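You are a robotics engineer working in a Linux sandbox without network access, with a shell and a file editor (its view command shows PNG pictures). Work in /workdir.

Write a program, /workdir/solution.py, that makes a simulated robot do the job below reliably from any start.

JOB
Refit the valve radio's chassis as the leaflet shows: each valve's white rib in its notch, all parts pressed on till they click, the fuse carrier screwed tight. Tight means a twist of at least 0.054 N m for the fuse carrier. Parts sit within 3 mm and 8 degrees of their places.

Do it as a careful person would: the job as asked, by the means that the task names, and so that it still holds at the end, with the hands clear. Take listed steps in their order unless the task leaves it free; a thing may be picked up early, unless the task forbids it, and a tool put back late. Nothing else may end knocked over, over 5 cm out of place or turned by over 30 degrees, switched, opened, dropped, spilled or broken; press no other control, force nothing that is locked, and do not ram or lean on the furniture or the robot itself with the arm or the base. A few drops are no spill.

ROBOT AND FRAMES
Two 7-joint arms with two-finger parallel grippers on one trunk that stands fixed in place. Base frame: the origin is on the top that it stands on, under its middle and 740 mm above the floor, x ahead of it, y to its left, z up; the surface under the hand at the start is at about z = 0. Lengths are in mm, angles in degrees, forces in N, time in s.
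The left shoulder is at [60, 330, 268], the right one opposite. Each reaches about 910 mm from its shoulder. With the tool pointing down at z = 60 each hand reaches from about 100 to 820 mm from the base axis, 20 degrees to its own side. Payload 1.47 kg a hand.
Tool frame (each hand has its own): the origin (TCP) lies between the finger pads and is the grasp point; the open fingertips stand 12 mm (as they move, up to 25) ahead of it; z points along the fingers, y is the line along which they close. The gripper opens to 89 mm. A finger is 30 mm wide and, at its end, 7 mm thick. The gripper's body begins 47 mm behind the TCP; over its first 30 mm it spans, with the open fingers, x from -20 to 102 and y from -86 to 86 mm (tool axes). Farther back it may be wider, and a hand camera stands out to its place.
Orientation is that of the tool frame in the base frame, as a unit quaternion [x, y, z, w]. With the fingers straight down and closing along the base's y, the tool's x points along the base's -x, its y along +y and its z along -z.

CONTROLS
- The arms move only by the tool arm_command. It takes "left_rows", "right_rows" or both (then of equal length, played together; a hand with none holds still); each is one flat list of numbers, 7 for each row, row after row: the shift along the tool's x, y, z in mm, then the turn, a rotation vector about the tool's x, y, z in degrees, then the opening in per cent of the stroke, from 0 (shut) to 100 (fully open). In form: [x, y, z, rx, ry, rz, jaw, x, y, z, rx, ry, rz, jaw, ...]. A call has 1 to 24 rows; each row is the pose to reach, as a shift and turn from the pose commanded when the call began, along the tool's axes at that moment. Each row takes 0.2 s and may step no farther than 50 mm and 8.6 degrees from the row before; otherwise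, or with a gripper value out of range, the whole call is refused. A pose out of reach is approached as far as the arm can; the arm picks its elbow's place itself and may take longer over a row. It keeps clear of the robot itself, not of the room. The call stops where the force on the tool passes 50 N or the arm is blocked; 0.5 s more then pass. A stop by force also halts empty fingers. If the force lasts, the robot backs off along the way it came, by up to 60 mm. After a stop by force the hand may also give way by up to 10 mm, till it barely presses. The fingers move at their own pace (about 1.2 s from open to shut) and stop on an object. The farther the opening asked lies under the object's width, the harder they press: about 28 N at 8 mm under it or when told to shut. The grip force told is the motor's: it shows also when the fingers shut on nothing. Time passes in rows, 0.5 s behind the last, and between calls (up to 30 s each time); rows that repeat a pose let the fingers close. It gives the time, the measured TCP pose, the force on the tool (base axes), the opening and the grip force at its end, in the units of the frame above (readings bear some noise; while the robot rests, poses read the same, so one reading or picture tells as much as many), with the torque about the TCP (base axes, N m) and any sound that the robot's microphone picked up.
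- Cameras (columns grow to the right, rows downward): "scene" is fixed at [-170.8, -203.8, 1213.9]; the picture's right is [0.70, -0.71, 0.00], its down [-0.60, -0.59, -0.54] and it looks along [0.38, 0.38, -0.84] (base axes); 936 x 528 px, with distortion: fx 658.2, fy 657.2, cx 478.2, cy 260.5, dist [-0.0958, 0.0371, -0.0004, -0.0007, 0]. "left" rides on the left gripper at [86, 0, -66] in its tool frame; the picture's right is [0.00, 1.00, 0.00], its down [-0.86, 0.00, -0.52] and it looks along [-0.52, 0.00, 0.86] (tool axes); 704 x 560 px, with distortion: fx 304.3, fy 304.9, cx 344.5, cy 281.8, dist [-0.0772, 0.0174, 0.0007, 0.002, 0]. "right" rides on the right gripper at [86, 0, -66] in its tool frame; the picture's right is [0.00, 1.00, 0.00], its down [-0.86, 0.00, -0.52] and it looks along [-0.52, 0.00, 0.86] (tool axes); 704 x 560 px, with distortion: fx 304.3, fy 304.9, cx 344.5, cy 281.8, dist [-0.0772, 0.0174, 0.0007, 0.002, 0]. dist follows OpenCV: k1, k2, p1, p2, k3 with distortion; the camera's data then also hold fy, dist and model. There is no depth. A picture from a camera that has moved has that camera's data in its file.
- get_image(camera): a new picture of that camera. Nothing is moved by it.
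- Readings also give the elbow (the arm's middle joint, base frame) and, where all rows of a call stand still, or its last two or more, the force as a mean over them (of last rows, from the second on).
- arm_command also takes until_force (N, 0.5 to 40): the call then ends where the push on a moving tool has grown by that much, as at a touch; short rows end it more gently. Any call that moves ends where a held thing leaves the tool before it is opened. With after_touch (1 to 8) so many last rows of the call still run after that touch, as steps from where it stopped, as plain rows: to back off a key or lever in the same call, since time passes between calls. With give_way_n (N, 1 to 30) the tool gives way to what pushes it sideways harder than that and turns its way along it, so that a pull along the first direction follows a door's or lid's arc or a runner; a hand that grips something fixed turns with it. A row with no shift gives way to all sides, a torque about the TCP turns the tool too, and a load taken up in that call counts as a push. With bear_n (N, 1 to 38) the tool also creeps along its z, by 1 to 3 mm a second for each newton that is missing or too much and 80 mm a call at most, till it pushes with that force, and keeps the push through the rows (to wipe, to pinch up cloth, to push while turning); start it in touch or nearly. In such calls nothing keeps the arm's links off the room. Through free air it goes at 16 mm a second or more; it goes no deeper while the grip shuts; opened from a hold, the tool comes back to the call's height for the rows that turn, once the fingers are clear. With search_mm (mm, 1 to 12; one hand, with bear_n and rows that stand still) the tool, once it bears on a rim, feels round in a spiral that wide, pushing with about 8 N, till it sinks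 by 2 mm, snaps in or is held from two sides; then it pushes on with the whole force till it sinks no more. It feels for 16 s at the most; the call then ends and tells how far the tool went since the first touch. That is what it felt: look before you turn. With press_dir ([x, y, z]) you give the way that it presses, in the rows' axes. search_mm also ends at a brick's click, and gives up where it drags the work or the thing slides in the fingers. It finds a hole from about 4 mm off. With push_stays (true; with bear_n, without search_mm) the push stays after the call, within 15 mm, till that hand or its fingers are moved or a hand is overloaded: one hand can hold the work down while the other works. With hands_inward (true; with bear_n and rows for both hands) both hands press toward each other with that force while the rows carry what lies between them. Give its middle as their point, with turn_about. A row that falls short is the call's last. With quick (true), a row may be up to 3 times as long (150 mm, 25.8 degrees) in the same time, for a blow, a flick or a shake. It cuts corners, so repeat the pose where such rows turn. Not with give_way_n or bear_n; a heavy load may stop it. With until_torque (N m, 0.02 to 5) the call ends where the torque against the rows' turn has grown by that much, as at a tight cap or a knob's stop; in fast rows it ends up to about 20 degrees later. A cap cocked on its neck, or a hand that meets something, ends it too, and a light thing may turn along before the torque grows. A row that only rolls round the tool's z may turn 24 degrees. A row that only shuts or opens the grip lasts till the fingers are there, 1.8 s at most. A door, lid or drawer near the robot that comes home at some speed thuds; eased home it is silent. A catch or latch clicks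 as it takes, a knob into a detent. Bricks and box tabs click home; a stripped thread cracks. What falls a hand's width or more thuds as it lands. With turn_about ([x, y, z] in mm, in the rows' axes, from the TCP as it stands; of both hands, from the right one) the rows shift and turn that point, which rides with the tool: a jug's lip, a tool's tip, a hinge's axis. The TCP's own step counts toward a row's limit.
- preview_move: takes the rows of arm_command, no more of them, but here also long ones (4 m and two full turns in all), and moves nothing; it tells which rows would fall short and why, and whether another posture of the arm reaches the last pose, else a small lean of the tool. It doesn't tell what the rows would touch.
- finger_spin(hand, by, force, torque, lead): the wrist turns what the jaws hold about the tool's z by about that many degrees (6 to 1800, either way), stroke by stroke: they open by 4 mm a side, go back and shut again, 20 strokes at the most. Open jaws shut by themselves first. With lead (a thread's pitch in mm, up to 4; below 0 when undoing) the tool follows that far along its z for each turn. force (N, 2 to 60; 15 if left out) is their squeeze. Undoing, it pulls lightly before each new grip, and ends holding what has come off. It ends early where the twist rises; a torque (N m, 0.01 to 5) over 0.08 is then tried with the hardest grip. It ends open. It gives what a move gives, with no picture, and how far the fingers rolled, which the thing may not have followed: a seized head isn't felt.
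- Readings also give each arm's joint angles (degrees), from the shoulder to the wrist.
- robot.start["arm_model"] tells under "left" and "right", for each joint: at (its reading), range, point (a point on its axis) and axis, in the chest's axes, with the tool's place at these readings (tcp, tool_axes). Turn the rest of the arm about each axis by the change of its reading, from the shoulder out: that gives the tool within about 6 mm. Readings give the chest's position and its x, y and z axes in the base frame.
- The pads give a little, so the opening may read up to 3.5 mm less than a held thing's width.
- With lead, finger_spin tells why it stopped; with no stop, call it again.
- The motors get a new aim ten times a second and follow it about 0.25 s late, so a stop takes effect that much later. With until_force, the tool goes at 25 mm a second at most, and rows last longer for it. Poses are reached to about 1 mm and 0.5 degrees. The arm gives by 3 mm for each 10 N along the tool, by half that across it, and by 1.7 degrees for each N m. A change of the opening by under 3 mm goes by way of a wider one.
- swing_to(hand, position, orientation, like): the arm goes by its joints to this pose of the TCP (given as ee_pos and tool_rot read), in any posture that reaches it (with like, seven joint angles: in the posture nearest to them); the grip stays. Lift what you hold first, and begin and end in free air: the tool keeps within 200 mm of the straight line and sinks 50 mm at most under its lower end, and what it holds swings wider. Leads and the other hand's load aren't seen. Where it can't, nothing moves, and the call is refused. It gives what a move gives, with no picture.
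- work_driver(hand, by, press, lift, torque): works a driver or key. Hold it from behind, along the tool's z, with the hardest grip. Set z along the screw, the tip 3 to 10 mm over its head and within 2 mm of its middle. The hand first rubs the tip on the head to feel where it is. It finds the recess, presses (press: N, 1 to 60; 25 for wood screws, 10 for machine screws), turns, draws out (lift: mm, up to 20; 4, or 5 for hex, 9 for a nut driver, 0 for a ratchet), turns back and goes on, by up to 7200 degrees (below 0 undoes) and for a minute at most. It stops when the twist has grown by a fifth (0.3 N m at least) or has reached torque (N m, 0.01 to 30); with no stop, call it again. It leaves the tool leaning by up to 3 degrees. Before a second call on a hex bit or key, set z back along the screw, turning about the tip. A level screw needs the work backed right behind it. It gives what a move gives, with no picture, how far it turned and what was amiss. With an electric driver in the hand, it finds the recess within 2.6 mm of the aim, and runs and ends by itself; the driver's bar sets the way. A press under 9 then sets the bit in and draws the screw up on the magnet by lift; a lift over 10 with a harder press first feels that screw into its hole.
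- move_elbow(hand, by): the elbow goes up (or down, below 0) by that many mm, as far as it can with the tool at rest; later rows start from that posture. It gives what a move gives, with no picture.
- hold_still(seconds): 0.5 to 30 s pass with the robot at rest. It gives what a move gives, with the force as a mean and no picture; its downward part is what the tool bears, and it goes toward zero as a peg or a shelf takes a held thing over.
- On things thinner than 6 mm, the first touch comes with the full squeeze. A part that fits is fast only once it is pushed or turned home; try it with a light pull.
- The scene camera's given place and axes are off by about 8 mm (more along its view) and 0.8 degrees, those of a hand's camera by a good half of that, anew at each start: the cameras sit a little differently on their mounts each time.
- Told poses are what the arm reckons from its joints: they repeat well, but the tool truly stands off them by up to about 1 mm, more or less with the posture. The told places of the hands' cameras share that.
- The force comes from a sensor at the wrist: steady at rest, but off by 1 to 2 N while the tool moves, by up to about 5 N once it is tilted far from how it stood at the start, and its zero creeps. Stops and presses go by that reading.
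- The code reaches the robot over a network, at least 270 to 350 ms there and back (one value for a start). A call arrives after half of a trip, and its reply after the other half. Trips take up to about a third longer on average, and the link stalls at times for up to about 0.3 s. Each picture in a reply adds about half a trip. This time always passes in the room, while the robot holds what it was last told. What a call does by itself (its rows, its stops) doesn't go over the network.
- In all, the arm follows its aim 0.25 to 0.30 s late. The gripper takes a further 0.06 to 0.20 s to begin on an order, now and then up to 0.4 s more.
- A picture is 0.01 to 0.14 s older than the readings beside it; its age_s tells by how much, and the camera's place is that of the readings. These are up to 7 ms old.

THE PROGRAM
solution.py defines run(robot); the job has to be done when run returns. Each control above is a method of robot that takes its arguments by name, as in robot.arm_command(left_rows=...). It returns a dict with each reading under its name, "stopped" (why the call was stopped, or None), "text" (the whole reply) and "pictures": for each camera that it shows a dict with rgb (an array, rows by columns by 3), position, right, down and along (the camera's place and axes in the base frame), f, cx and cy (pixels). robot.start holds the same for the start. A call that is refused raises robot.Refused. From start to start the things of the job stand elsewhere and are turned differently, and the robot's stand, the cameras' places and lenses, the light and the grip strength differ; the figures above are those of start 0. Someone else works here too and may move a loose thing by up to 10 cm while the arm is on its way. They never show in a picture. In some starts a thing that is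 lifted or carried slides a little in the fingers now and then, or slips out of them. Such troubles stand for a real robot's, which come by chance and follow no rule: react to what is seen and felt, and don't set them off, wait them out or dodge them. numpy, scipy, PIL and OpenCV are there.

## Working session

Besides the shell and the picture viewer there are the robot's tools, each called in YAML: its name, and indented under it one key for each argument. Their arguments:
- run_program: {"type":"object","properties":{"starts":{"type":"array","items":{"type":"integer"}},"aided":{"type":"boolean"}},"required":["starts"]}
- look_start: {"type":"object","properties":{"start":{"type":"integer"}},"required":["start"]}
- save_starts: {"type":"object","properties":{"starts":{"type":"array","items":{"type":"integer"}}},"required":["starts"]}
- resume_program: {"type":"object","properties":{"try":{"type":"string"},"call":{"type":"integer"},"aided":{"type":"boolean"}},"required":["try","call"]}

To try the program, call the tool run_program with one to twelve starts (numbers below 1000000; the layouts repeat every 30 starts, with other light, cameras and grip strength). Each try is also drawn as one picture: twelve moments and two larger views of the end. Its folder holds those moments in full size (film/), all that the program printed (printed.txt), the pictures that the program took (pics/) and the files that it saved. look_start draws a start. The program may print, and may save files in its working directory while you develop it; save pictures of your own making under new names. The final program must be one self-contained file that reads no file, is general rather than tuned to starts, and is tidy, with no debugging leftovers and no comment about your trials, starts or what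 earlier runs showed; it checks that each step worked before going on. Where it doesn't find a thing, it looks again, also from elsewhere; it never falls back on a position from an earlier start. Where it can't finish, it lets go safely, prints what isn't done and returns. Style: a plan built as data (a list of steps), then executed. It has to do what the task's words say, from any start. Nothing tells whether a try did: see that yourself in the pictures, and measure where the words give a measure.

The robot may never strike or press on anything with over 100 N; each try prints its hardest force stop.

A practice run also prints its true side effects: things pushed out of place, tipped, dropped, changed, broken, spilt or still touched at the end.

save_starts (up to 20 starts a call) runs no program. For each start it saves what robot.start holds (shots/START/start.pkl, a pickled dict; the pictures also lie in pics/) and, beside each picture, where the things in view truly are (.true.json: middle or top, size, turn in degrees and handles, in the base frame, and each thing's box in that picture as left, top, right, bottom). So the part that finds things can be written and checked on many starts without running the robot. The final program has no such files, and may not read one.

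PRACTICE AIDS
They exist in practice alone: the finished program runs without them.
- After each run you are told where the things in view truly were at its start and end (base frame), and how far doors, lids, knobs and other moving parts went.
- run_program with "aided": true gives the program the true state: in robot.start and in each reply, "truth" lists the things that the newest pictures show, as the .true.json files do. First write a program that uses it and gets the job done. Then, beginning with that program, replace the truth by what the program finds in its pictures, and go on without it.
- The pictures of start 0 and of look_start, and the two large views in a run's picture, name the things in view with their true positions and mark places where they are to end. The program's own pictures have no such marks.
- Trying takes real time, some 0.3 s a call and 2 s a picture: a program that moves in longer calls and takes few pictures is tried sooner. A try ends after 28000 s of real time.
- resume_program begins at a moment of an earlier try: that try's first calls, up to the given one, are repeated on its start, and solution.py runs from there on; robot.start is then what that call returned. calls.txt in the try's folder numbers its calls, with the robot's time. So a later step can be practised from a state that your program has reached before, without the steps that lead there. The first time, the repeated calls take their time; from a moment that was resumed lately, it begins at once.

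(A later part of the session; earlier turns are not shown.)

```bash
cd /workdir; cat src/d_view.py src/e_room.py src/f_kinds.py
```

```text
# ---------------------------------------------------------------- pictures

class View:
    """One picture with its camera, and the balls that may stand in front of things."""

    def __init__(self, camera, picture, screens):
        self.camera, self.rgb = camera, picture["rgb"]
        self.size = np.array(self.rgb.shape[1::-1])
        self.focal, self.centre = np.array([picture["f"], picture["fy"]]), np.array([picture["cx"], picture["cy"]])
        self.lens = np.array(picture["dist"], float)
        axes = np.array([picture["right"], picture["down"], picture["along"]], float).T
        self.told = (np.array(picture["position"], float), Rotation.from_matrix(axes).as_matrix())
        self.position, self.axes = self.told
        self.smooth = cv2.GaussianBlur(self.rgb, (0, 0), 0.6)
        self.robot_depth = self.cover(screens)

    def correct(self, offset):
        """Shift and turn the camera from its told place, in its own axes."""
        self.position, self.axes = self.told[0] + self.told[1] @ offset[:3], self.told[1] @ spin(offset[3:])

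    def project(self, points):
        """Pixels of points; what lies behind or far beside the camera lands outside the picture."""
        local = (points - self.position) @ self.axes
        depth = np.maximum(local[..., 2], np.hypot(local[..., 0], local[..., 1]) / 2.2 + 1e-3)
        x, y = local[..., 0] / depth, local[..., 1] / depth
        k1, k2, p1, p2 = self.lens[:4]
        r2 = x * x + y * y
        radial = 1 + r2 * (k1 + k2 * r2)
        return self.centre + self.focal * np.stack([x * radial + 2 * p1 * x * y + p2 * (r2 + 2 * x * x),
                                                    y * radial + 2 * p2 * x * y + p1 * (r2 + 2 * y * y)], -1)

    def rays(self, pixels):
        flat = ((np.asarray(pixels, float) - self.centre) / self.focal).reshape(-1, 1, 2)
        flat = cv2.undistortPointsIter(flat, np.eye(3), self.lens, None, None, (cv2.TERM_CRITERIA_COUNT, 20, 0))
        return unit(np.c_[flat[:, 0], np.ones(len(flat))] @ self.axes.T).reshape(np.shape(pixels)[:-1] + (3,))

    def on_level(self, pixels, height):
        """Where the pixels' rays meet a level plane."""
        rays = self.rays(pixels)
        return self.position + rays * ((height - self.position[2]) / np.minimum(rays[..., 2], -0.05))[..., None]

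    def outline(self, points):
        return cv2.convexHull(self.project(points).astype(np.float32))[:, 0]

    def cover(self, balls):
        """For each pixel, the distance of the nearest ball that covers it."""
        depth = np.full(self.rgb.shape[:2], 60000, np.uint16)
        offsets = balls[:, :3] - self.position
        ahead = offsets @ self.axes[:, 2] > np.maximum(0.3 * length(offsets), 0.7 * balls[:, 3])
        for i in sorted(np.flatnonzero(ahead), key=lambda i: -length(offsets[i])):
            sight = unit(offsets[i])
            side = unit(np.cross(sight, self.axes[:, 0] + 0.01))
            rim = balls[i, :3] + circle(1.05 * balls[i, 3] + 3, 0, 12) @ np.array([side, np.cross(sight, side), sight])
            cv2.fillConvexPoly(depth, self.outline(rim).round().astype(np.int32), float(length(offsets[i])))
        return depth

    def sees(self, points, margin=3):
        """Which points lie in the picture with none of the robot before them, and their pixels."""
        pixels = self.project(points)
        inside = ((pixels > margin) & (pixels < self.size - 1 - margin)).all(-1)
        column, row = np.moveaxis(pixels.round().clip(0, self.size - 1).astype(int), -1, 0)
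        return inside & (self.robot_depth[row, column] > length(points - self.position)), pixels


def circle(radius, height, count):
    angle = np.linspace(0, 2 * np.pi, count, endpoint=False)
    return np.stack([radius * np.cos(angle), radius * np.sin(angle), np.full(count, float(height))], -1)


def sample(image, pixels):
    """The image's values at any array of pixels."""
    grid = pixels.astype(np.float32).reshape(-1, pixels.shape[-2] if pixels.ndim > 1 else 1, 2)
    values = cv2.remap(image, grid, None, cv2.INTER_LINEAR, borderMode=cv2.BORDER_REPLICATE)
    return values.reshape(pixels.shape[:-1] + image.shape[2:]).astype(np.float32)


def hidden(eye, points, prisms):
    """Which points some of the prisms hide from an eye."""
    offsets = eye - points
    steps = np.minimum(np.arange(6, 160, 11.0), length(offsets)[..., None] - 1)[..., None]
    way = points[..., None, :] + steps * unit(offsets)[..., None, :]
    return (prism_gaps(np.concatenate([way, 0 * steps], -1), prisms) < -0.5).any(-1)


def level_grid(low, high, step, height):
    """Points of a level plane; rows run along y and columns along x."""
    x, y = np.meshgrid(np.arange(low[0], high[0], step), np.arange(low[1], high[1], step))
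    return np.stack([x, y, np.full(x.shape, float(height))], -1)


def tone(rgb):
    return np.log(np.asarray(rgb, np.float32) + 12)


def slopes(function, values):
    """A function's value and its derivatives by each of its arguments."""
    middle = function(values)
    return middle, np.stack([(function(values + 0.01 * step) - middle) / 0.01 for step in np.eye(len(values))], -1)


# ---------------------------------------------------------------- the chassis

PLATE_HALF, PLATE_TOP, PLATE_GREY, WOOD = (175.0, 107.5), 45.0, (102, 100, 91), (115, 85, 50)
Patch = namedtuple("Patch", "centre half height colour around")
# The painted patches of the chassis: rectangles have two half sizes, discs a radius.
PATCHES = [Patch((0, 0), (174.0, 106.6), 43.4, PLATE_GREY, (78, 62, 44)),
           Patch((69.6, -40), (92.7, 15.2), 48, (170, 150, 100), (50, 40, 30)),
           *(Patch(centre, radius, PLATE_TOP, colour, PLATE_GREY) for centre, radius, colour in (
               ((-135, 75), 22.5, (36, 32, 28)), ((-72, 75), 22.5, (150, 143, 135)),
               ((-135, 12), 23.5, (105, 38, 31)), ((-15, 12), 23.5, (138, 100, 38)), ((105, 12), 23.5, (57, 70, 94)),
               ((-148, -62), 15, (47, 86, 51)), ((-103, -62), 15, (161, 132, 35)), ((-58, -62), 15, (84, 52, 93))))]
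TRANSFORMER = ((128, 76), (39, 25))


def patch_edge(patch):
    """Points along a patch's edge, with the outward direction at each."""
    if np.isscalar(patch.half):
        outward = circle(1, 0, int(1.2 * patch.half))
        return (*patch.centre, patch.height) + patch.half * outward, outward
    points, outward = [], []
    for axis, sign in itertools.product((0, 1), (1, -1)):
        for along in np.linspace(6 - patch.half[1 - axis], patch.half[1 - axis] - 6, int(patch.half[1 - axis] / 5)):
            points.append(np.eye(3)[axis] * sign * patch.half[axis] + np.eye(3)[1 - axis] * along)
            outward.append(np.eye(3)[axis] * sign)
    return (*patch.centre, patch.height) + np.array(points), np.array(outward)


def chassis_picture(yaw, step, reach):
    """The empty chassis on the table as seen from above, and the pixels that count."""
    spots = level_grid((-reach, -reach), (reach + 1, reach + 1), step, 0) @ turn(2, yaw)
    picture = np.tile(tone(WOOD), spots.shape[:2] + (1,))
    for patch in PATCHES + [Patch(*TRANSFORMER, 0, (50, 36, 30), None)]:
        offsets = spots[..., :2] - patch.centre
        picture[length(offsets) < patch.half if np.isscalar(patch.half)
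                else (abs(offsets) < patch.half).all(-1)] = tone(patch.colour)
    return picture, (abs(spots[..., :2]) < np.add(PLATE_HALF, 12)).all(-1)


def hues(tones):
    """Colour apart from brightness, and a little of the brightness."""
    return tones @ np.array([[0.7, 0.4, 0.2], [0, -0.8, 0.2], [-0.7, 0.4, 0.2]], np.float32)


def mosaic(views, grid):
    """The tones of a level grid of points, averaged over the pictures, and where they were seen."""
    total, weights = np.zeros(grid.shape, np.float32), np.zeros(grid.shape[:2], np.float32)
    for view in views:
        (seen, pixels), offsets = view.sees(grid), grid - view.position
        weight = seen * (view.focal[0] * offsets[..., 2] / length(offsets) ** 2) ** 4
        total += weight[..., None] * tone(sample(cv2.GaussianBlur(view.smooth, (0, 0), 1), pixels))
        weights += weight
    return total / np.maximum(weights, 1e-9)[..., None], weights > 0.004


def match_chassis(views):
    """The best match of the chassis in some pictures: score, x, y, yaw."""
    step, reach, best = 6.0, 216, (0.0, 0, 0, 0)
    grid = level_grid((-100, -550), (730, 950), step, PLATE_TOP)
    picture, seen = mosaic(views, grid)
    if seen.sum() < 2000:
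        return best
    picture = hues(picture)
    weight = seen.astype(np.float32)
    picture = (picture - picture[seen].mean(0)) * weight[..., None]
    energy = (picture ** 2).sum(-1)

    def correlate(image, kernel):
        return cv2.matchTemplate(image, kernel, cv2.TM_CCORR)

    for yaw in range(0, 360, 5):
        model, counts = chassis_picture(yaw, step, reach)
        model, counts = hues(model), counts.astype(np.float32)
        model = (model - model[counts > 0].mean(0)) * counts[..., None]
        area = np.maximum(correlate(weight, counts), 1)
        sums = [(correlate(picture[..., c], counts), correlate(weight, model[..., c])) for c in range(3)]
        joint = correlate(picture, model) - sum(a * b for a, b in sums) / area
        spread = correlate(energy, counts) - sum(a * a for a, _ in sums) / area
        score = joint / np.sqrt(np.maximum(spread, 5) * (model ** 2).sum())
        row, column = np.unravel_index(score.argmax(), score.shape)
        best = max(best, (score[row, column], *(grid[row, column, :2] + reach), yaw))
    return best


class Chassis:
    """The chassis' place and the hand cameras' seats on their mounts, refined by every picture of it."""

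    MOUNT = np.array([3.3, 3.3, 6.5, 0.35, 0.35, 0.35])
    ARM_ERROR = np.array([0.5, 0.5, 0.4, 0.1, 0.1, 0.1])
    SLOTS = {"left": slice(0, 6), "right": slice(6, 12)}

    def __init__(self):
        self.state = np.zeros(16)
        self.spread = np.diag(np.r_[self.MOUNT, self.MOUNT, np.ones(4)] ** 2)
        edges = [patch_edge(patch) for patch in PATCHES]
        self.points, self.outward = (np.concatenate(each) for each in zip(*edges))
        self.contrast = np.concatenate([np.tile(np.subtract(patch.around, patch.colour), (len(points), 1))
                                        for patch, (points, _) in zip(PATCHES, edges)])

    def guess(self, x, y, yaw):
        self.state[12:] = x, y, 0, yaw
        self.spread[12:], self.spread[:, 12:] = 0, 0
        self.spread[12:, 12:] = np.diag(np.array([6, 6, 0.3, 2]) ** 2)

    @property
    def yaw(self):
        return self.state[15]

    def place(self, points):
        """Points given in the chassis' frame, in the base frame."""
        return self.state[12:15] + np.asarray(points, float) @ turn(2, self.yaw).T

    def mount(self, camera):
        return self.state[self.SLOTS[camera]] if camera in HANDS else np.zeros(6)

    def fit(self, view, mounted):
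        """Refine by the edges in a hand's picture; returns how many edge points were due and how many fit."""
        links = np.zeros((10, 22))
        links[:6, self.SLOTS[view.camera]] = links[:6, 16:] = np.eye(6)
        links[6:, 12:16] = np.eye(4)
        prior = np.r_[self.state, np.zeros(6)]
        spread = np.zeros((22, 22))
        spread[:16, :16], spread[16:, 16:] = self.spread, np.diag(self.ARM_ERROR ** 2)

        def placed(values, points=self.points):
            view.correct(values[:6])
            return values[6:9] + points @ turn(2, values[9]).T

        state = prior
        doubt = np.sqrt(np.diag(links @ spread @ links.T))
        for window in (12, 9, 6, 4, 3, 2, 2)[0 if doubt.max() > 2.5 else 2:]:
            pixels, rates = slopes(lambda values: view.project(placed(values)), links @ state)
            along, across = (view.project(placed(links @ state, self.points + step)) - pixels
                             for step in (np.cross(UP, self.outward), self.outward))
            normals = unit(along[:, ::-1] * (1, -1))
            normals *= np.sign((normals * across).sum(-1))[:, None]
            points = placed(links @ state)
            due = (view.sees(points, window + 2)[0] & ((normals * across).sum(-1) > 0.3)
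                   & ~hidden(view.position, points, mounted))
            if due.sum() < 40:
                view.correct(self.mount(view.camera))
                return int(due.sum()), 0
            shifts, found = edge_shifts(view.smooth, pixels, normals, self.contrast, window)
            found &= due
            rates, start = np.einsum("ni,nij->nj", normals, rates)[found] @ links, state
            for _ in range(4):
                misses = shifts[found] - rates @ (state - start)
                weights = 1 / (0.4 + window / 10) ** 2 / (1 + (misses / (0.2 * window + 0.1)) ** 2)
                information = np.linalg.inv(spread) + rates.T @ (weights[:, None] * rates)
                state = prior + np.linalg.solve(information, rates.T @ (weights * (shifts[found] + rates @ (start - prior))))
        good = int((abs(misses) < 0.8).sum())
        if good < max(40, 0.45 * due.sum()):
            view.correct(self.mount(view.camera))
            return int(due.sum()), 0
        self.state, self.spread = state[:16], np.linalg.inv(information)[:16, :16]
        view.correct((links @ state)[:6])
        return int(due.sum()), good


def edge_shifts(image, pixels, normals, contrast, window):
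    """How far along each normal an edge of the expected colour contrast lies, and whether there is one."""
    steps = np.arange(-window - 0.75, window + 0.8, 0.25)
    profile = sample(image, pixels[:, None] + normals[:, None] * steps[:, None])
    change = profile[:, 6:] - profile[:, :-6]
    wanted = (change * unit(contrast)[:, None]).sum(-1)
    strength = wanted - 0.7 * np.sqrt(np.maximum((change ** 2).sum(-1) - wanted ** 2, 0))
    peak = strength.argmax(1)
    inner = peak.clip(1, strength.shape[1] - 2)
    before, at, after = (wanted[np.arange(len(peak)), inner + k] for k in (-1, 0, 1))
    fine = (0.5 * (before - after) / np.minimum(before - 2 * at + after, -1e-4)).clip(-2, 2)
    return steps[3:-3][inner] + 0.25 * fine, (peak == inner) & (strength.max(1) > 0.05 * length(contrast))

# ---------------------------------------------------------------- the room

MAST = [prism((0, 0), (0, 0), 0, 62, 50), prism((-19, 0), (91, 30), 0, 106, bottom=84),
        prism((-5, 0), (30, 25), 0, 90), prism((19, 0), (3, 0), 0, 1000, 19, 100, -0.23)]
ARM_FEET = [each for x, y, _ in SHOULDER.values()
            for each in (prism((x, y), (0, 0), 0, 14, 64), prism((x - 70, y), (30, 25), 0, 70))]
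LEAFLET_HALF, LEAFLET_RISE = 210.0, np.array([152.0, 0, 267])


def find_leaflet(views, near):
    """Score, middle of the foot and yaw of the leaning leaflet, by its white margin."""
    rise, reach = unit(LEAFLET_RISE), length(LEAFLET_RISE)
    border = [(across, up, 0, sign) for across in np.linspace(-195, 195, 14) for up, sign in ((0, -1), (reach, 1))]
    border += [(sign * LEAFLET_HALF, up, sign, 0) for up in np.linspace(15, reach - 15, 10) for sign in (-1, 1)]
    border, frame = np.array(border), np.array([(0, 1, 0), rise])
    best = np.array([500.0, near, 0])
    for spans, step, band in (((130, 220, 12), (10, 10, 3), 9), ((12, 12, 3), (3, 3, 1), 4), ((3, 3, 1), (1, 1, 0.5), 3)):
        tries = best + np.array(list(itertools.product(*(np.arange(-a, a + 0.1, b) for a, b in zip(spans, step)))))
        total, count = np.zeros((2, len(tries), len(border)), np.float32)
        for view in views:
            white = cv2.GaussianBlur(tone(view.smooth.min(-1)), (0, 0), band / 5)
            (seen, inner), (also, outer) = (
                view.sees((border[:, :2] + side * border[:, 2:]) @ frame @ turn(2, -tries[:, 2])
                          + (tries * (1, 1, 0))[:, None]) for side in (-band, band))
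            seen &= also
            total += seen * (sample(white, inner) - sample(white, outer)).clip(-0.3, 0.5)
            count += seen
        scores = (total / (count + 0.3)).mean(-1)
        best = tries[scores.argmax()]
    return (scores.max(), *best)


def table_edge(views, axis, span, start):
    """How far the wood is seen to reach along x or y from a start, and whether it ends there."""
    low, high = np.zeros(2), np.zeros(2)
    low[axis], high[axis], (low[1 - axis], high[1 - axis]) = start, start + 700, span
    tones, seen = mosaic(views, level_grid(low, high, 4, 0))
    warmth = np.moveaxis(np.where(seen, tones[..., 0] - tones[..., 2], np.nan), 1 - axis, 0)
    known = np.cumprod(np.isfinite(warmth).sum(1) >= 10).sum()
    if known < 12:
        return start, False
    warmth = np.nanpercentile(warmth[:known], 60, axis=1)
    bare = np.convolve(warmth < np.median(warmth[:10]) - 0.2, np.ones(3), "valid") == 3
    return start + 4.0 * (bare.argmax() if bare.any() else known), bool(bare.any())

# ---------------------------------------------------------------- the parts

@dataclass(frozen=True)
class Kind:
    """A kind of part in its own frame: z up from its foot, x toward its rib or across a flat side."""
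    name: str
    profile: tuple          # pairs of height and radius; for a box, of height and half size along x
    floor: float = 0.0      # the fingertips stay above this height
    entry: float = 0.0      # how far above its seat it may first touch
    breadth: float = 0.0    # a box's half size along y
    symmetry: int = 0       # how many turns about z look alike; 0 for a round part

    @property
    def height(self):
        return self.profile[-1][0]

    @property
    def radius(self):
        return max(radius for _, radius in self.profile)

    def waist(self):
        """Heights, a millimetre apart, at which it is at its widest."""
        heights = np.arange(self.height)
        return heights[np.interp(heights, *zip(*self.profile)) > self.radius - 0.8]

    def rings(self, count=24):
        """Its surface as level rings of points."""
        if not self.breadth:
            return np.array([circle(radius, height, count) for height, radius in self.profile])
        square = circle(1, 0, count)
        square /= abs(square).max(-1, keepdims=True)
        return np.array([square * (radius, self.breadth, 0) + height * UP for height, radius in self.profile])

    def balls(self):
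        radius = math.hypot(self.radius, self.breadth)
        count = math.ceil(self.height / radius)
        return np.array([(0, 0, z, 1.1 * radius) for z in (np.arange(count) + 0.5) * self.height / count])


VALVE_BASE = ((0, 12.3), (19.9, 12.3))
SMALL_VALVE = VALVE_BASE + ((20, 13), (26, 14.3), (54, 14.3), (65, 8.5), (68, 3.6), (76, 3.4))
KNOB = Kind("brown knob", ((0, 14), (17.5, 14), (20, 11.5)), 5, 13)
COILS = [Kind(colour + " coil", ((0, 10.5), (36, 10.5)), 14, 19) for colour in ("purple", "yellow", "green")]
LINK = Kind("white voltage link", ((0, 7), (24, 7)), 11, 9, 12, 2)
FUSE = Kind("fuse carrier", ((0, 4.5), (11.9, 4.5), (12, 9.5), (26.5, 9.5), (28, 8)), 14, 10)
CAPACITOR = Kind("orange capacitor", ((0, 12.3), (56.5, 12.3), (58, 11)), 24, 13)
FILTER = Kind("square filter can", ((0, 15.5), (52, 15.5)), 18, 41, 15.5, 4)
BLUE, GOLD, RED = (Kind(colour + " valve", SMALL_VALVE, 28, 11, 0, 1) for colour in ("blue", "gold", "red"))
SILVER = Kind("silver valve", VALVE_BASE + ((20, 14), (26, 16.5), (74, 16.5), (85, 11), (92, 2)), 36, 11, 0, 1)
BLACK = Kind("black valve", VALVE_BASE + ((20, 13), (57, 20.5), (61, 20.5), (74, 13.6), (86, 13), (93, 8.5), (96, 1)), 46, 11, 0, 1)
CAN = Kind("screening can", ((0, 19.5), (64, 19.5)), 36, 77)
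BLOCK = Kind("wooden block", ((0, 22), (12, 22)), breadth=22, symmetry=4)
KINDS = [KNOB, *COILS, LINK, FUSE, CAPACITOR, FILTER, BLUE, GOLD, RED, SILVER, BLACK, CAN, BLOCK]
```

```bash
cd /workdir; cat src/g_parts.py src/h_bench.py
```

```text
@dataclass(eq=False)
class Thing:
    """One part, where it was last seen."""
    kind: Kind
    foot: np.ndarray
    axes: np.ndarray
    doubt: float = 0.0      # how far off its place may be
    trust: float = 0.0      # how much speaks for its being there
    seen: int = 0           # the number of the last look that showed it
    stripes: np.ndarray = field(default_factory=lambda: np.zeros((2, 180)))
    failed: list = field(default_factory=list)

    @property
    def middle(self):
        return self.foot + self.axes[:, 2] * self.kind.height / 2

    @property
    def standing(self):
        return self.axes[2, 2] > 0.95

    def rings(self, count=24):
        return self.foot + self.kind.rings(count) @ self.axes.T

    def prism(self):
        kind, top = self.kind, self.rings(8)[..., 2].max()
        if abs(self.axes[2, 2]) < 0.95:
            return prism(self.middle, (kind.height / 2, max(kind.radius, kind.breadth)), bearing(self.axes[:, 2]), top)
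        if kind.breadth:
            return prism(self.middle, (kind.radius, kind.breadth), bearing(self.axes[:, 0]), top)
        return prism(self.middle, (0, 0), 0, top, kind.radius)

    def moved(self, change):
        """The same part shifted, and turned about its middle."""
        axes = spin(change[3:]) @ self.axes
        return Thing(self.kind, self.middle + change[:3] - axes[:, 2] * self.kind.height / 2, axes)

    def balls(self):
        return carry_balls(self.kind.balls(), self.foot, self.axes)

    def overlaps(self, other):
        return ball_gap(self.balls(), other.balls()) < -8

    def merge(self, other):
        """Take in a new sight of the same part."""
        self.trust = min(self.trust + other.trust, 4)
        moved = length(other.middle - self.middle) > 4 + 2 * (self.doubt + other.doubt)
        if moved:
            self.stripes = np.zeros_like(self.stripes)
        if moved or other.doubt < self.doubt + 0.3:
            self.foot, self.doubt = other.foot, other.doubt
            if not self.standing:
                self.axes = other.axes
            elif self.kind.breadth:
                change = bearing(other.axes[:, 0]) - bearing(self.axes[:, 0])
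                self.axes = turn(2, wrap(change, 360 / self.kind.symmetry)) @ self.axes


# ---------------------------------------------------------------- finding parts in a picture

def unpack_network():
    """The layers of the small network that tells the kinds of part from the background."""
    packed = zlib.decompress(base64.b85decode("".join(NETWORK.split())))
    layers, at = {}, 0
    for name, (taps, inputs, outputs) in NETWORK_SHAPE.items():
        scale, bias = np.frombuffer(packed, "<f2", 2 * outputs, at).astype(np.float32).reshape(2, -1)
        weights = np.frombuffer(packed, np.int8, taps * inputs * outputs, at + 4 * outputs)
        layers[name] = weights.reshape(taps, inputs, outputs) * scale, bias
        at += 4 * outputs + weights.size
    return layers


def segment(layers, rgb):
    """At half size: each pixel's chances of background and of each kind, and its height on the part."""
    def mix(name, image):
        return image @ layers[name][0][0] + layers[name][1]

    def convolve(name, image, spread=1):
        (weights, bias), (rows, columns, _) = layers[name], image.shape
        padded = np.pad(np.maximum(image, 0), ((spread, spread), (spread, spread), (0, 0)))
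        image = image + bias
        for tap, (i, j) in zip(weights, itertools.product((0, spread, 2 * spread), repeat=2)):
            image += padded[i:i + rows, j:j + columns] @ tap
        return image

    def gather(image, size):
        patches = np.lib.stride_tricks.sliding_window_view(image, (size, size, image.shape[2]))[::2, ::2]
        return patches.reshape(*patches.shape[:2], -1)

    rows, columns, _ = rgb.shape
    image = (tone(rgb) - np.float32((4.7, 4.5, 4.2))) @ np.float32(((0.6, 1.8, 1.5), (0.6, 0, -3), (0.6, -1.8, 1.5)))
    image = np.pad(image, ((1, 1 + -rows % 16), (1, 1 + -columns % 16), (0, 0)), "edge")
    levels = [convolve("e1", mix("stem", gather(image, 4)))]
    for level in "234":
        levels.append(convolve("e" + level, mix("d" + level, gather(np.maximum(levels[-1], 0), 2))))
    image = convolve("f4", levels.pop(), 2)
    for level in "321":
        image = convolve("g" + level, levels.pop() + mix("u" + level, np.maximum(image, 0)).repeat(2, 0).repeat(2, 1))
    image = mix("out", np.maximum(image, 0))[:rows // 2, :columns // 2]
    odds = np.exp(image[..., :-1] - image[..., :-1].max(-1, keepdims=True))
    return odds / odds.sum(-1, keepdims=True), (image[..., -1].clip(-1, 1) + 1) / 2


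class Sighting:
    """The parts in one picture: fits their shapes to the pixels that the network gives to their kind."""

    SLIDE, SLIDE_AND_TURN = np.eye(6)[[0, 1]], np.eye(6)[[0, 1, 5]]
    FAINTEST = 0.6

    def __init__(self, view, layers, fixed):
        self.view, self.fixed = view, fixed
        self.chances, self.heights = segment(layers, view.rgb)
        self.labels = self.chances.argmax(-1)
        self.unclaimed = self.labels > 0
        self.chassis_due, self.chassis_found, self.true_eye = 0, 0, (view.position, view.axes)

    def as_told(self, point):
        """Where a point of the chassis lies as the arm reckons it in this posture."""
        return self.view.position + self.view.axes @ ((point - self.true_eye[0]) @ self.true_eye[1])

    def scale(self, point):
        """Pixels to a millimetre at a point."""
        return self.view.focal[0] / length(point - self.view.position)

    def weight(self, thing):
        return min(self.scale(thing.middle), 1.7) ** 2 * (self.scale(thing.middle) > self.FAINTEST)

    def hold(self, thing):
        """Leave out a part that is in the hand, and what lies behind it."""
        self.claim(thing)
        self.view.robot_depth = np.minimum(self.view.robot_depth, self.view.cover(thing.balls()))

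    def hulls(self, thing):
        """The thing's slices, each as its outline's corners in space and in the picture."""
        rings = thing.rings()
        slices = np.concatenate([rings[:-1], rings[1:]], 1)
        pixels = self.view.project(slices)
        corners = [cv2.convexHull(each.astype(np.float32), returnPoints=False)[:, 0] for each in pixels]
        return [(slices[i, which], pixels[i, which]) for i, which in enumerate(corners)]

    def contour(self, thing):
        """Points on the thing's outline, and the outward direction in the picture at each."""
        hulls, points, normals = self.hulls(thing), [], []
        outward = [unit((np.roll(pixels, -1, 0) - pixels)[:, ::-1] * (1, -1)) for _, pixels in hulls]
        for (corners, pixels), directions in zip(hulls, outward):
            run = np.r_[0, np.cumsum(length(np.roll(pixels, -1, 0) - pixels))]
            edge, share = np.divmod(np.interp(np.arange(1, run[-1], 3), run, np.arange(len(run))), 1)
            edge = edge.astype(int)
            points.append(corners[edge] + share[:, None] * (np.roll(corners, -1, 0) - corners)[edge])
            normals.append(directions[edge])
        points, normals = np.concatenate(points), np.concatenate(normals)
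        probes = self.view.project(points) + 0.3 * normals
        outer = np.all([(probes @ directions.T > (pixels * directions).sum(-1)).any(-1)
                        for (_, pixels), directions in zip(hulls, outward)], 0)
        return points[outer], normals[outer]

    def silhouette(self, thing):
        mask = np.zeros(self.labels.shape, np.uint8)
        for _, pixels in self.hulls(thing):
            cv2.fillConvexPoly(mask, (8 * pixels - 4).round().astype(np.int32), 1, cv2.LINE_4, 4)
        return mask

    def in_sight(self, points):
        return self.view.sees(points)[0] & ~hidden(self.view.position, points, self.fixed)

    def refine(self, thing, moves, leash=30.0):
        """Shift and turn a thing, by these moves only, till its outline lies on the edge of its pixels."""
        own = np.dstack([self.chances[..., KINDS.index(thing.kind) + 1], self.chances[..., 0]])
        total, information = np.zeros(len(moves)), np.eye(len(moves)) / leash ** 2
        scale, fitted = self.scale(thing.middle), thing.moved(np.zeros(6))
        for window in 3 + scale * np.array([7, 4, 2, 1]):
            points, normals = self.contour(fitted)
            seen = self.in_sight(points)
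            if seen.sum() < 8:
                break
            points, normals = points[seen], normals[seen]
            pixels, steps = self.view.project(points), np.arange(-window, window + 0.1, 0.5)
            inside, ground = np.moveaxis(sample(own, (pixels[:, None] + normals[:, None] * steps[:, None] - 0.5) / 2), -1, 0)
            lead, rows = inside - ground, np.arange(len(points))
            edges = (lead[:, :-1] > 0) & (lead[:, 1:] <= 0) & (inside[:, :-1] > 0.3)
            at = np.where(edges, abs(steps[:-1] + 0.25), np.inf).argmin(1)
            shifts = steps[at] + 0.5 * lead[rows, at] / np.maximum(lead[rows, at] - lead[rows, at + 1], 1e-6)
            flows = moves[:, None, :3] + np.cross(np.radians(moves[:, None, 3:]), points - fitted.middle)
            rates = ((self.view.project(points + 0.1 * flows) - pixels) * normals).sum(-1).T / 0.1
            change = np.zeros(len(moves))
            for _ in range(3):
                weights = edges.any(1) / (1 + ((shifts - rates @ change) / (0.25 * window)) ** 2) / 6
                information = rates.T @ (weights[:, None] * rates) + np.eye(len(moves)) / leash ** 2
                change = np.linalg.solve(information, rates.T @ (weights * shifts) - total / leash ** 2)
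            total += change
            fitted = thing.moved(total @ moves)
        fitted.doubt = math.sqrt(np.linalg.inv(information)[:2, :2].trace()) + 0.3 / scale
        return fitted

    def support(self, thing):
        """How much of the thing is in plain view, and how much of that is shown as its kind."""
        rings = thing.rings(8)
        rings = 0.7 * rings + 0.3 * rings.mean(1, keepdims=True)
        levels = np.linspace(0.1, 0.9, 7) * thing.kind.height
        shares = np.array([np.interp(levels, [z for z, _ in thing.kind.profile], row) for row in np.eye(len(rings))])
        points = np.tensordot(shares.T, rings, 1).reshape(-1, 3)
        column, row = (self.view.project(points) // 2).clip(0, self.view.size // 2 - 1).astype(int).T
        own = self.labels[row, column] == KINDS.index(thing.kind) + 1
        plain = self.in_sight(points) & (own | (self.labels[row, column] == 0))
        return plain.mean(), own[plain].mean() if plain.any() else 0.0

    def claim(self, thing):
        """Mark a thing's pixels as accounted for."""
        own = self.labels == KINDS.index(thing.kind) + 1
        self.unclaimed &= ~(own & (cv2.dilate(self.silhouette(thing), np.ones((5, 5))) > 0))

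    def guesses(self, kind, pixels, heights, level):
        """Ways in which a part of this kind could make these pixels: standing, then lying."""
        votes = self.view.on_level(pixels, level + heights * kind.height)
        few = votes[::1 + len(votes) // 150]
        crowd = length(few[:, None, :2] - few[:, :2]) < 1.2 * kind.radius + kind.breadth / 2
        foot = np.r_[few[crowd[crowd.sum(1).argmax()], :2].mean(0), level]
        foot[:2] += 0.4 * kind.radius * unit(foot - self.view.position)[:2]
        for yaw in np.arange(0, 360 / kind.symmetry, 30) if kind.breadth else [0]:
            yield Thing(kind, foot, turn(2, yaw))
        spots = self.view.on_level(pixels, level + kind.radius)
        middle = spots.mean(0)
        uphill = (heights - heights.mean()) @ (spots - middle)
        longest = np.linalg.svd(spots - middle, full_matrices=False)[2][0]
        for way in (longest * np.sign(longest @ uphill + 1e-9), uphill):
            axes = turn(2, bearing(way)) @ turn(1, 90)
            yield Thing(kind, middle - axes[:, 2] * kind.height / 2, axes)

    def agreement(self, thing, patch):
        """How well a thing's silhouette and the heights on it agree with a patch of pixels, 0 to 1."""
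        mask = self.silhouette(thing) > 0
        row, column = np.nonzero(mask & patch)
        if len(row) < 4:
            return 0.0
        rays = self.view.rays(np.c_[column, row][::1 + len(row) // 100] * 2 + 0.5)
        heights = self.heights[row, column][::1 + len(row) // 100] * thing.kind.height
        spines = thing.foot + heights[:, None] * thing.axes[:, 2] - self.view.position
        apart = length(np.cross(spines, rays)) - math.hypot(thing.kind.radius, thing.kind.breadth)
        plain, shown = self.support(thing)
        return shown * (plain > 0.2) * math.sqrt(len(row) / patch.sum()) * (apart < 3).mean()

    def things(self, levels):
        """The parts that account for the unclaimed pixels; levels tells what a spot may stand on."""
        found = []
        for label in np.unique(self.labels[self.unclaimed]):
            kind = KINDS[label - 1]
            for _ in range(6):
                count, patches, sizes, _ = cv2.connectedComponentsWithStats(
                    (self.unclaimed & (self.labels == label)).astype(np.uint8))
                if count < 2 or sizes[1:, cv2.CC_STAT_AREA].max() < 10:
                    break
                patch = patches == 1 + sizes[1:, cv2.CC_STAT_AREA].argmax()
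                thing = self.explain(kind, patch, levels)
                if thing:
                    found.append(thing)
                    self.claim(thing)
                else:
                    self.unclaimed &= ~patch
        return found

    def explain(self, kind, patch, levels):
        row, column = np.nonzero(patch)
        pixels, best, chosen = np.c_[column, row] * 2 + 0.5, 0.5, None
        for level in (0.0, PLATE_TOP):
            spot = self.view.on_level(pixels.mean(0), level + kind.radius)
            scale = self.scale(spot)
            if scale < self.FAINTEST or level not in levels(spot) or 4 * len(row) < 0.6 * (scale * kind.radius) ** 2:
                continue
            for guess in self.guesses(kind, pixels, self.heights[row, column], level):
                if guess.standing or best < 0.85:
                    thing = self.refine(guess, self.SLIDE if guess.standing and not kind.breadth else self.SLIDE_AND_TURN)
                    score = self.agreement(thing, patch) - 0.1 * (not thing.standing) - 0.1 * (level > 0)
                    if score > best:
                        best, chosen = score, thing
        if chosen is None or chosen.doubt > 10:
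            return None
        chosen.doubt += 20 * max(0.0, 0.85 - best)
        chosen.trust = self.weight(chosen) * min(1.0, 2.5 * (best - 0.5)) * self.support(chosen)[0]
        return chosen

    def stripes(self, thing):
        """Round a standing valve's base, in steps of 2 degrees: weighted whiteness, and the weights."""
        outward = circle(1, 0, 180)
        points = thing.foot + 13.2 * outward[:, None] + np.array([3.0, 5.5, 8, 10.5])[:, None] * UP
        offsets = self.view.position - points
        facing = (unit(offsets) * outward[:, None]).sum(-1)
        eave = max((radius - 13.2) / (height - 10.5) for height, radius in thing.kind.profile[2:])
        pixels = self.view.project(points)
        labels = sample(self.chances[..., KINDS.index(thing.kind) + 1], (pixels - 0.5) / 2)
        plain = (self.in_sight(points) & (labels > 0.3)).all(1) & (facing[:, 0] > 0.22 + 0.6 * eave)
        whiteness = np.sort(tone(sample(self.view.smooth, pixels).min(-1)), 1)[:, :2].mean(1)
        if plain.sum() < 20:
            return np.zeros((2, 180))
        weights = plain * (facing[:, 0] * self.view.focal[0] / length(offsets[:, 0])) ** 4
        return np.array([weights * (whiteness - np.percentile(whiteness[plain], 30)), weights])


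def rib_bearing(stripes):
    """Where the white rib points, or None where it has not been seen."""
    whiteness = stripes[0] / (stripes[1] + 1e-4)
    peak = np.convolve(np.tile(whiteness, 3), np.ones(5), "same")[180:360].argmax()
    near = np.arange(peak - 7, peak + 8)
    if whiteness[peak] < 0.4:
        return None
    return 2 * np.average(near, weights=np.maximum(whiteness[near % 180] - 0.5 * whiteness[peak], 0))


# ---------------------------------------------------------------- what the pictures have shown of the table

# What stands up from the bare chassis: middle, radius and top.
STUBS = [*(((u, v), 17, 55) for u, v in ((-135, 75), (-72, 75), (-135, 12), (-15, 12), (105, 12))),
         *(((u, 75), 15.5, 57) for u in (-12, 45)), *(((u, 12), 13, 84) for u in (-75, 45)),
         *(((u, -62), 4, 63) for u in (-148, -103, -58)), *(((u, -80), 4, 60) for u in (5, 69, 133)),
         ((109, 76), 14, 90), ((146, 76), 9, 95)]
TALLEST = max(kind.height for kind in KINDS)


def level_prism(top):
    return prism((0, 0), (3000, 3000), 0, top)


class Bench:
    """The walls, the leaflet, the chassis and the parts, as far as they have been seen."""

    def __init__(self, arms):
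        self.arms, self.layers, self.chassis = arms, unpack_network(), Chassis()
        self.edges = np.array([660, max((arms.balls("left") @ (0, 1, 0, 1)).max() + 20, SHOULDER["left"][1] + 170)])
        self.edge_found = False
        self.leaflet = None
        self.loose, self.fitted = [], []
        self.looks = 0
        self.cells = level_grid((-30, -630), (720, 1100), 30, 20).reshape(-1, 3)
        self.covered = np.zeros(len(self.cells))

    def room(self):
        """The robot's stand, the walls behind the table's edges, the leaflet, and the other kit to its right."""
        back, left = self.edges + 15
        prisms = MAST + ARM_FEET + [prism((back + 1000, 0), (1000, 3000), 0, 3000),
                                    prism((0, left + 1000), (3000, 1000), 0, 3000)]
        if self.leaflet is None:
            return prisms + [prism((1430, 0), (1000, 3000), 0, 275), level_prism(150)]
        (x, y, yaw), (run, _, top) = self.leaflet, LEAFLET_RISE
        return prisms + [prism(turn(2, yaw) @ (102, 0, 0) + (x, y, 0), (110, LEAFLET_HALF + 3), yaw, top, lean=run / top),
                         prism((x + 100, y - 1250), (150, 550), 0, 300), prism((400, y - 1200), (400, 550), 0, 150)]

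    def built(self):
        """The chassis with all that stands on it."""
        place, yaw = self.chassis.place, self.chassis.yaw
        return ([prism(place((0, 0, 0)), PLATE_HALF, yaw, PLATE_TOP),
                 prism(place((*TRANSFORMER[0], 0)), TRANSFORMER[1], yaw, 82)]
                + [prism(place((*middle, 0)), (0, 0), 0, top, radius) for middle, radius, top in STUBS]
                + [self.seated(step).prism() for step in self.fitted])

    def screens(self):
        """The large things that may hide a part."""
        return MAST + (self.built()[:2] if self.leaflet else [])

    def obstacles(self, but=None):
        """What a gripper has to keep clear of when it goes down, beside the table itself."""
        return self.room() + self.built() + [thing.prism() for thing in self.loose if thing is not but]

    def airspace(self):
        """What a swing has to keep clear of, wherever the loose parts may be by now."""
        if self.leaflet is None:
            return self.room()
        return self.room() + self.skyline()

    def skyline(self):
        return [each for each in self.built() if each.top > TALLEST] + [level_prism(TALLEST)]

    def seated(self, step):
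        """A step's part as it is to sit."""
        return Thing(step.kind, self.chassis.place(step.seat), turn(2, self.chassis.yaw - 90 * (step.kind.symmetry == 1)))

    def off_chassis(self, points):
        """How far points lie outside the chassis' outline."""
        local = (points - self.chassis.place((0, 0, 0))) @ turn(2, self.chassis.yaw)
        return (abs(local[..., :2]) - PLATE_HALF).max(-1)

    def on_table(self, points, margin=0):
        """Which points lie on the stretch of the table that belongs to the job."""
        return ((points[..., :2] < self.edges - margin) & (points[..., :2] > (margin - 50, self.leaflet[1] - 570))).all(-1)

    def levels(self, spot):
        """The heights at which something seen at this spot may rest."""
        outside = self.off_chassis(spot)
        return [0.0] * bool(outside > -25 and self.on_table(spot, -30)) + [PLATE_TOP] * bool(outside < 15)

    def view(self, camera, pictures=None):
        pictures = pictures or self.arms.robot.get_image(camera=camera)["pictures"]
        view = View(camera, pictures[camera], np.concatenate([self.arms.balls(hand, laden=False) for hand in HANDS]))
        view.correct(self.chassis.mount(camera))
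        return view

    def locate(self, views):
        """Find the chassis, and the leaflet behind it, in some pictures; tells whether both were there."""
        score, x, y, yaw = match_chassis(views)
        if score < 0.25:
            return False
        self.chassis.guess(x, y, yaw)
        if not sum(self.chassis.fit(view, self.built())[1] for view in views if view.camera in HANDS):
            return False
        for view in views:
            view.correct(self.chassis.mount(view.camera))
        if self.leaflet is None:
            score, *leaflet = find_leaflet(views, y)
            self.leaflet = leaflet if score > 0.12 else None
        return self.leaflet is not None

    def measure_edges(self, views):
        x, y, _ = self.leaflet
        back = table_edge(views, 0, (y + 250, y + 500), x)[0]
        left, self.edge_found = table_edge(views, 1, (50, 480), y + 300)
        self.edges = np.array([max(back, x + LEAFLET_RISE[0] + 30), left if self.edge_found else max(left, self.edges[1])])

    def look(self, hand, held=None):
        """Take a picture with a hand's camera and learn from it; the held part's pixels are left out."""
        view, built = self.view(hand), self.built()
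        sighting = Sighting(view, self.layers, self.screens())
        if held:
            sighting.hold(held)
        sighting.chassis_due, sighting.chassis_found = self.chassis.fit(view, built)
        sighting.true_eye = view.position, view.axes
        view.correct(self.chassis.mount(hand))
        for step in self.fitted:
            sighting.claim(self.seated(step))
        self.looks += 1
        self.absorb(sighting)
        self.covered = np.maximum(self.covered, self.clarity(view.position, view.axes, self.cells, self.arms.balls(hand)))
        return sighting

    def clarity(self, eye, axes, points, own):
        """In how many pixels a millimetre of level ground at these points shows to a hand's camera."""
        offsets = points - eye
        local, distance = offsets @ axes, length(offsets)
        clarity = (abs(local[:, :2]) < local[:, 2:] * (1.05, 0.85)).all(-1) * 304 * -offsets[:, 2] / distance ** 2
        shown = np.flatnonzero(clarity > 0.2)
        balls = np.concatenate([own, *(self.arms.balls(hand)[:8] for hand in HANDS)])
        along = unit(offsets[shown]) @ (balls[:, :3] - eye).T
        near = (along > balls[:, 3]) & (along < distance[shown, None])
        blocked = (near & (length(balls[:, :3] - eye) ** 2 - along ** 2 < (balls[:, 3] + 5) ** 2)).any(-1)
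        clarity[shown[blocked | hidden(eye, points[shown], self.screens())]] = 0
        return clarity * (clarity > 0.2)

    def absorb(self, sighting):
        """Weigh the parts found in a picture against those known."""
        fresh = sighting.things(self.levels)
        for known in self.loose:
            known.doubt = min(known.doubt + 0.2, max(known.doubt, 3))
            same = [thing for thing in fresh if thing.kind is known.kind and thing.standing == known.standing
                    and length(thing.middle - known.middle) < min(10 + 2 * (thing.doubt + known.doubt), 28)]
            if same:
                fresh.remove(same[0])
                known.merge(same[0])
                known.seen = self.looks
                continue
            plain, shown = sighting.support(known)
            if plain > 0.6 and shown < 0.2:
                known.trust -= 2 * plain * sighting.weight(known)
        for thing in fresh:
            thing.seen = self.looks
            for known in self.loose:
                if known.trust > 0 and known.overlaps(thing):
                    known.trust, thing.trust = known.trust - max(thing.trust, 0), thing.trust - known.trust
        self.loose = [thing for thing in self.loose + fresh if thing.trust > 0]
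        for thing in self.loose:
            if thing.seen == self.looks and thing.kind.symmetry == 1 and thing.standing and sighting.scale(thing.foot) > 1:
                thing.stripes = thing.stripes + sighting.stripes(thing)
                thing.axes = turn(2, rib_bearing(thing.stripes) or 0)

    def stock(self, kind):
        """The loose parts of a kind, the surest first."""
        return sorted((thing for thing in self.loose if thing.kind is kind), key=lambda thing: -thing.trust)
```

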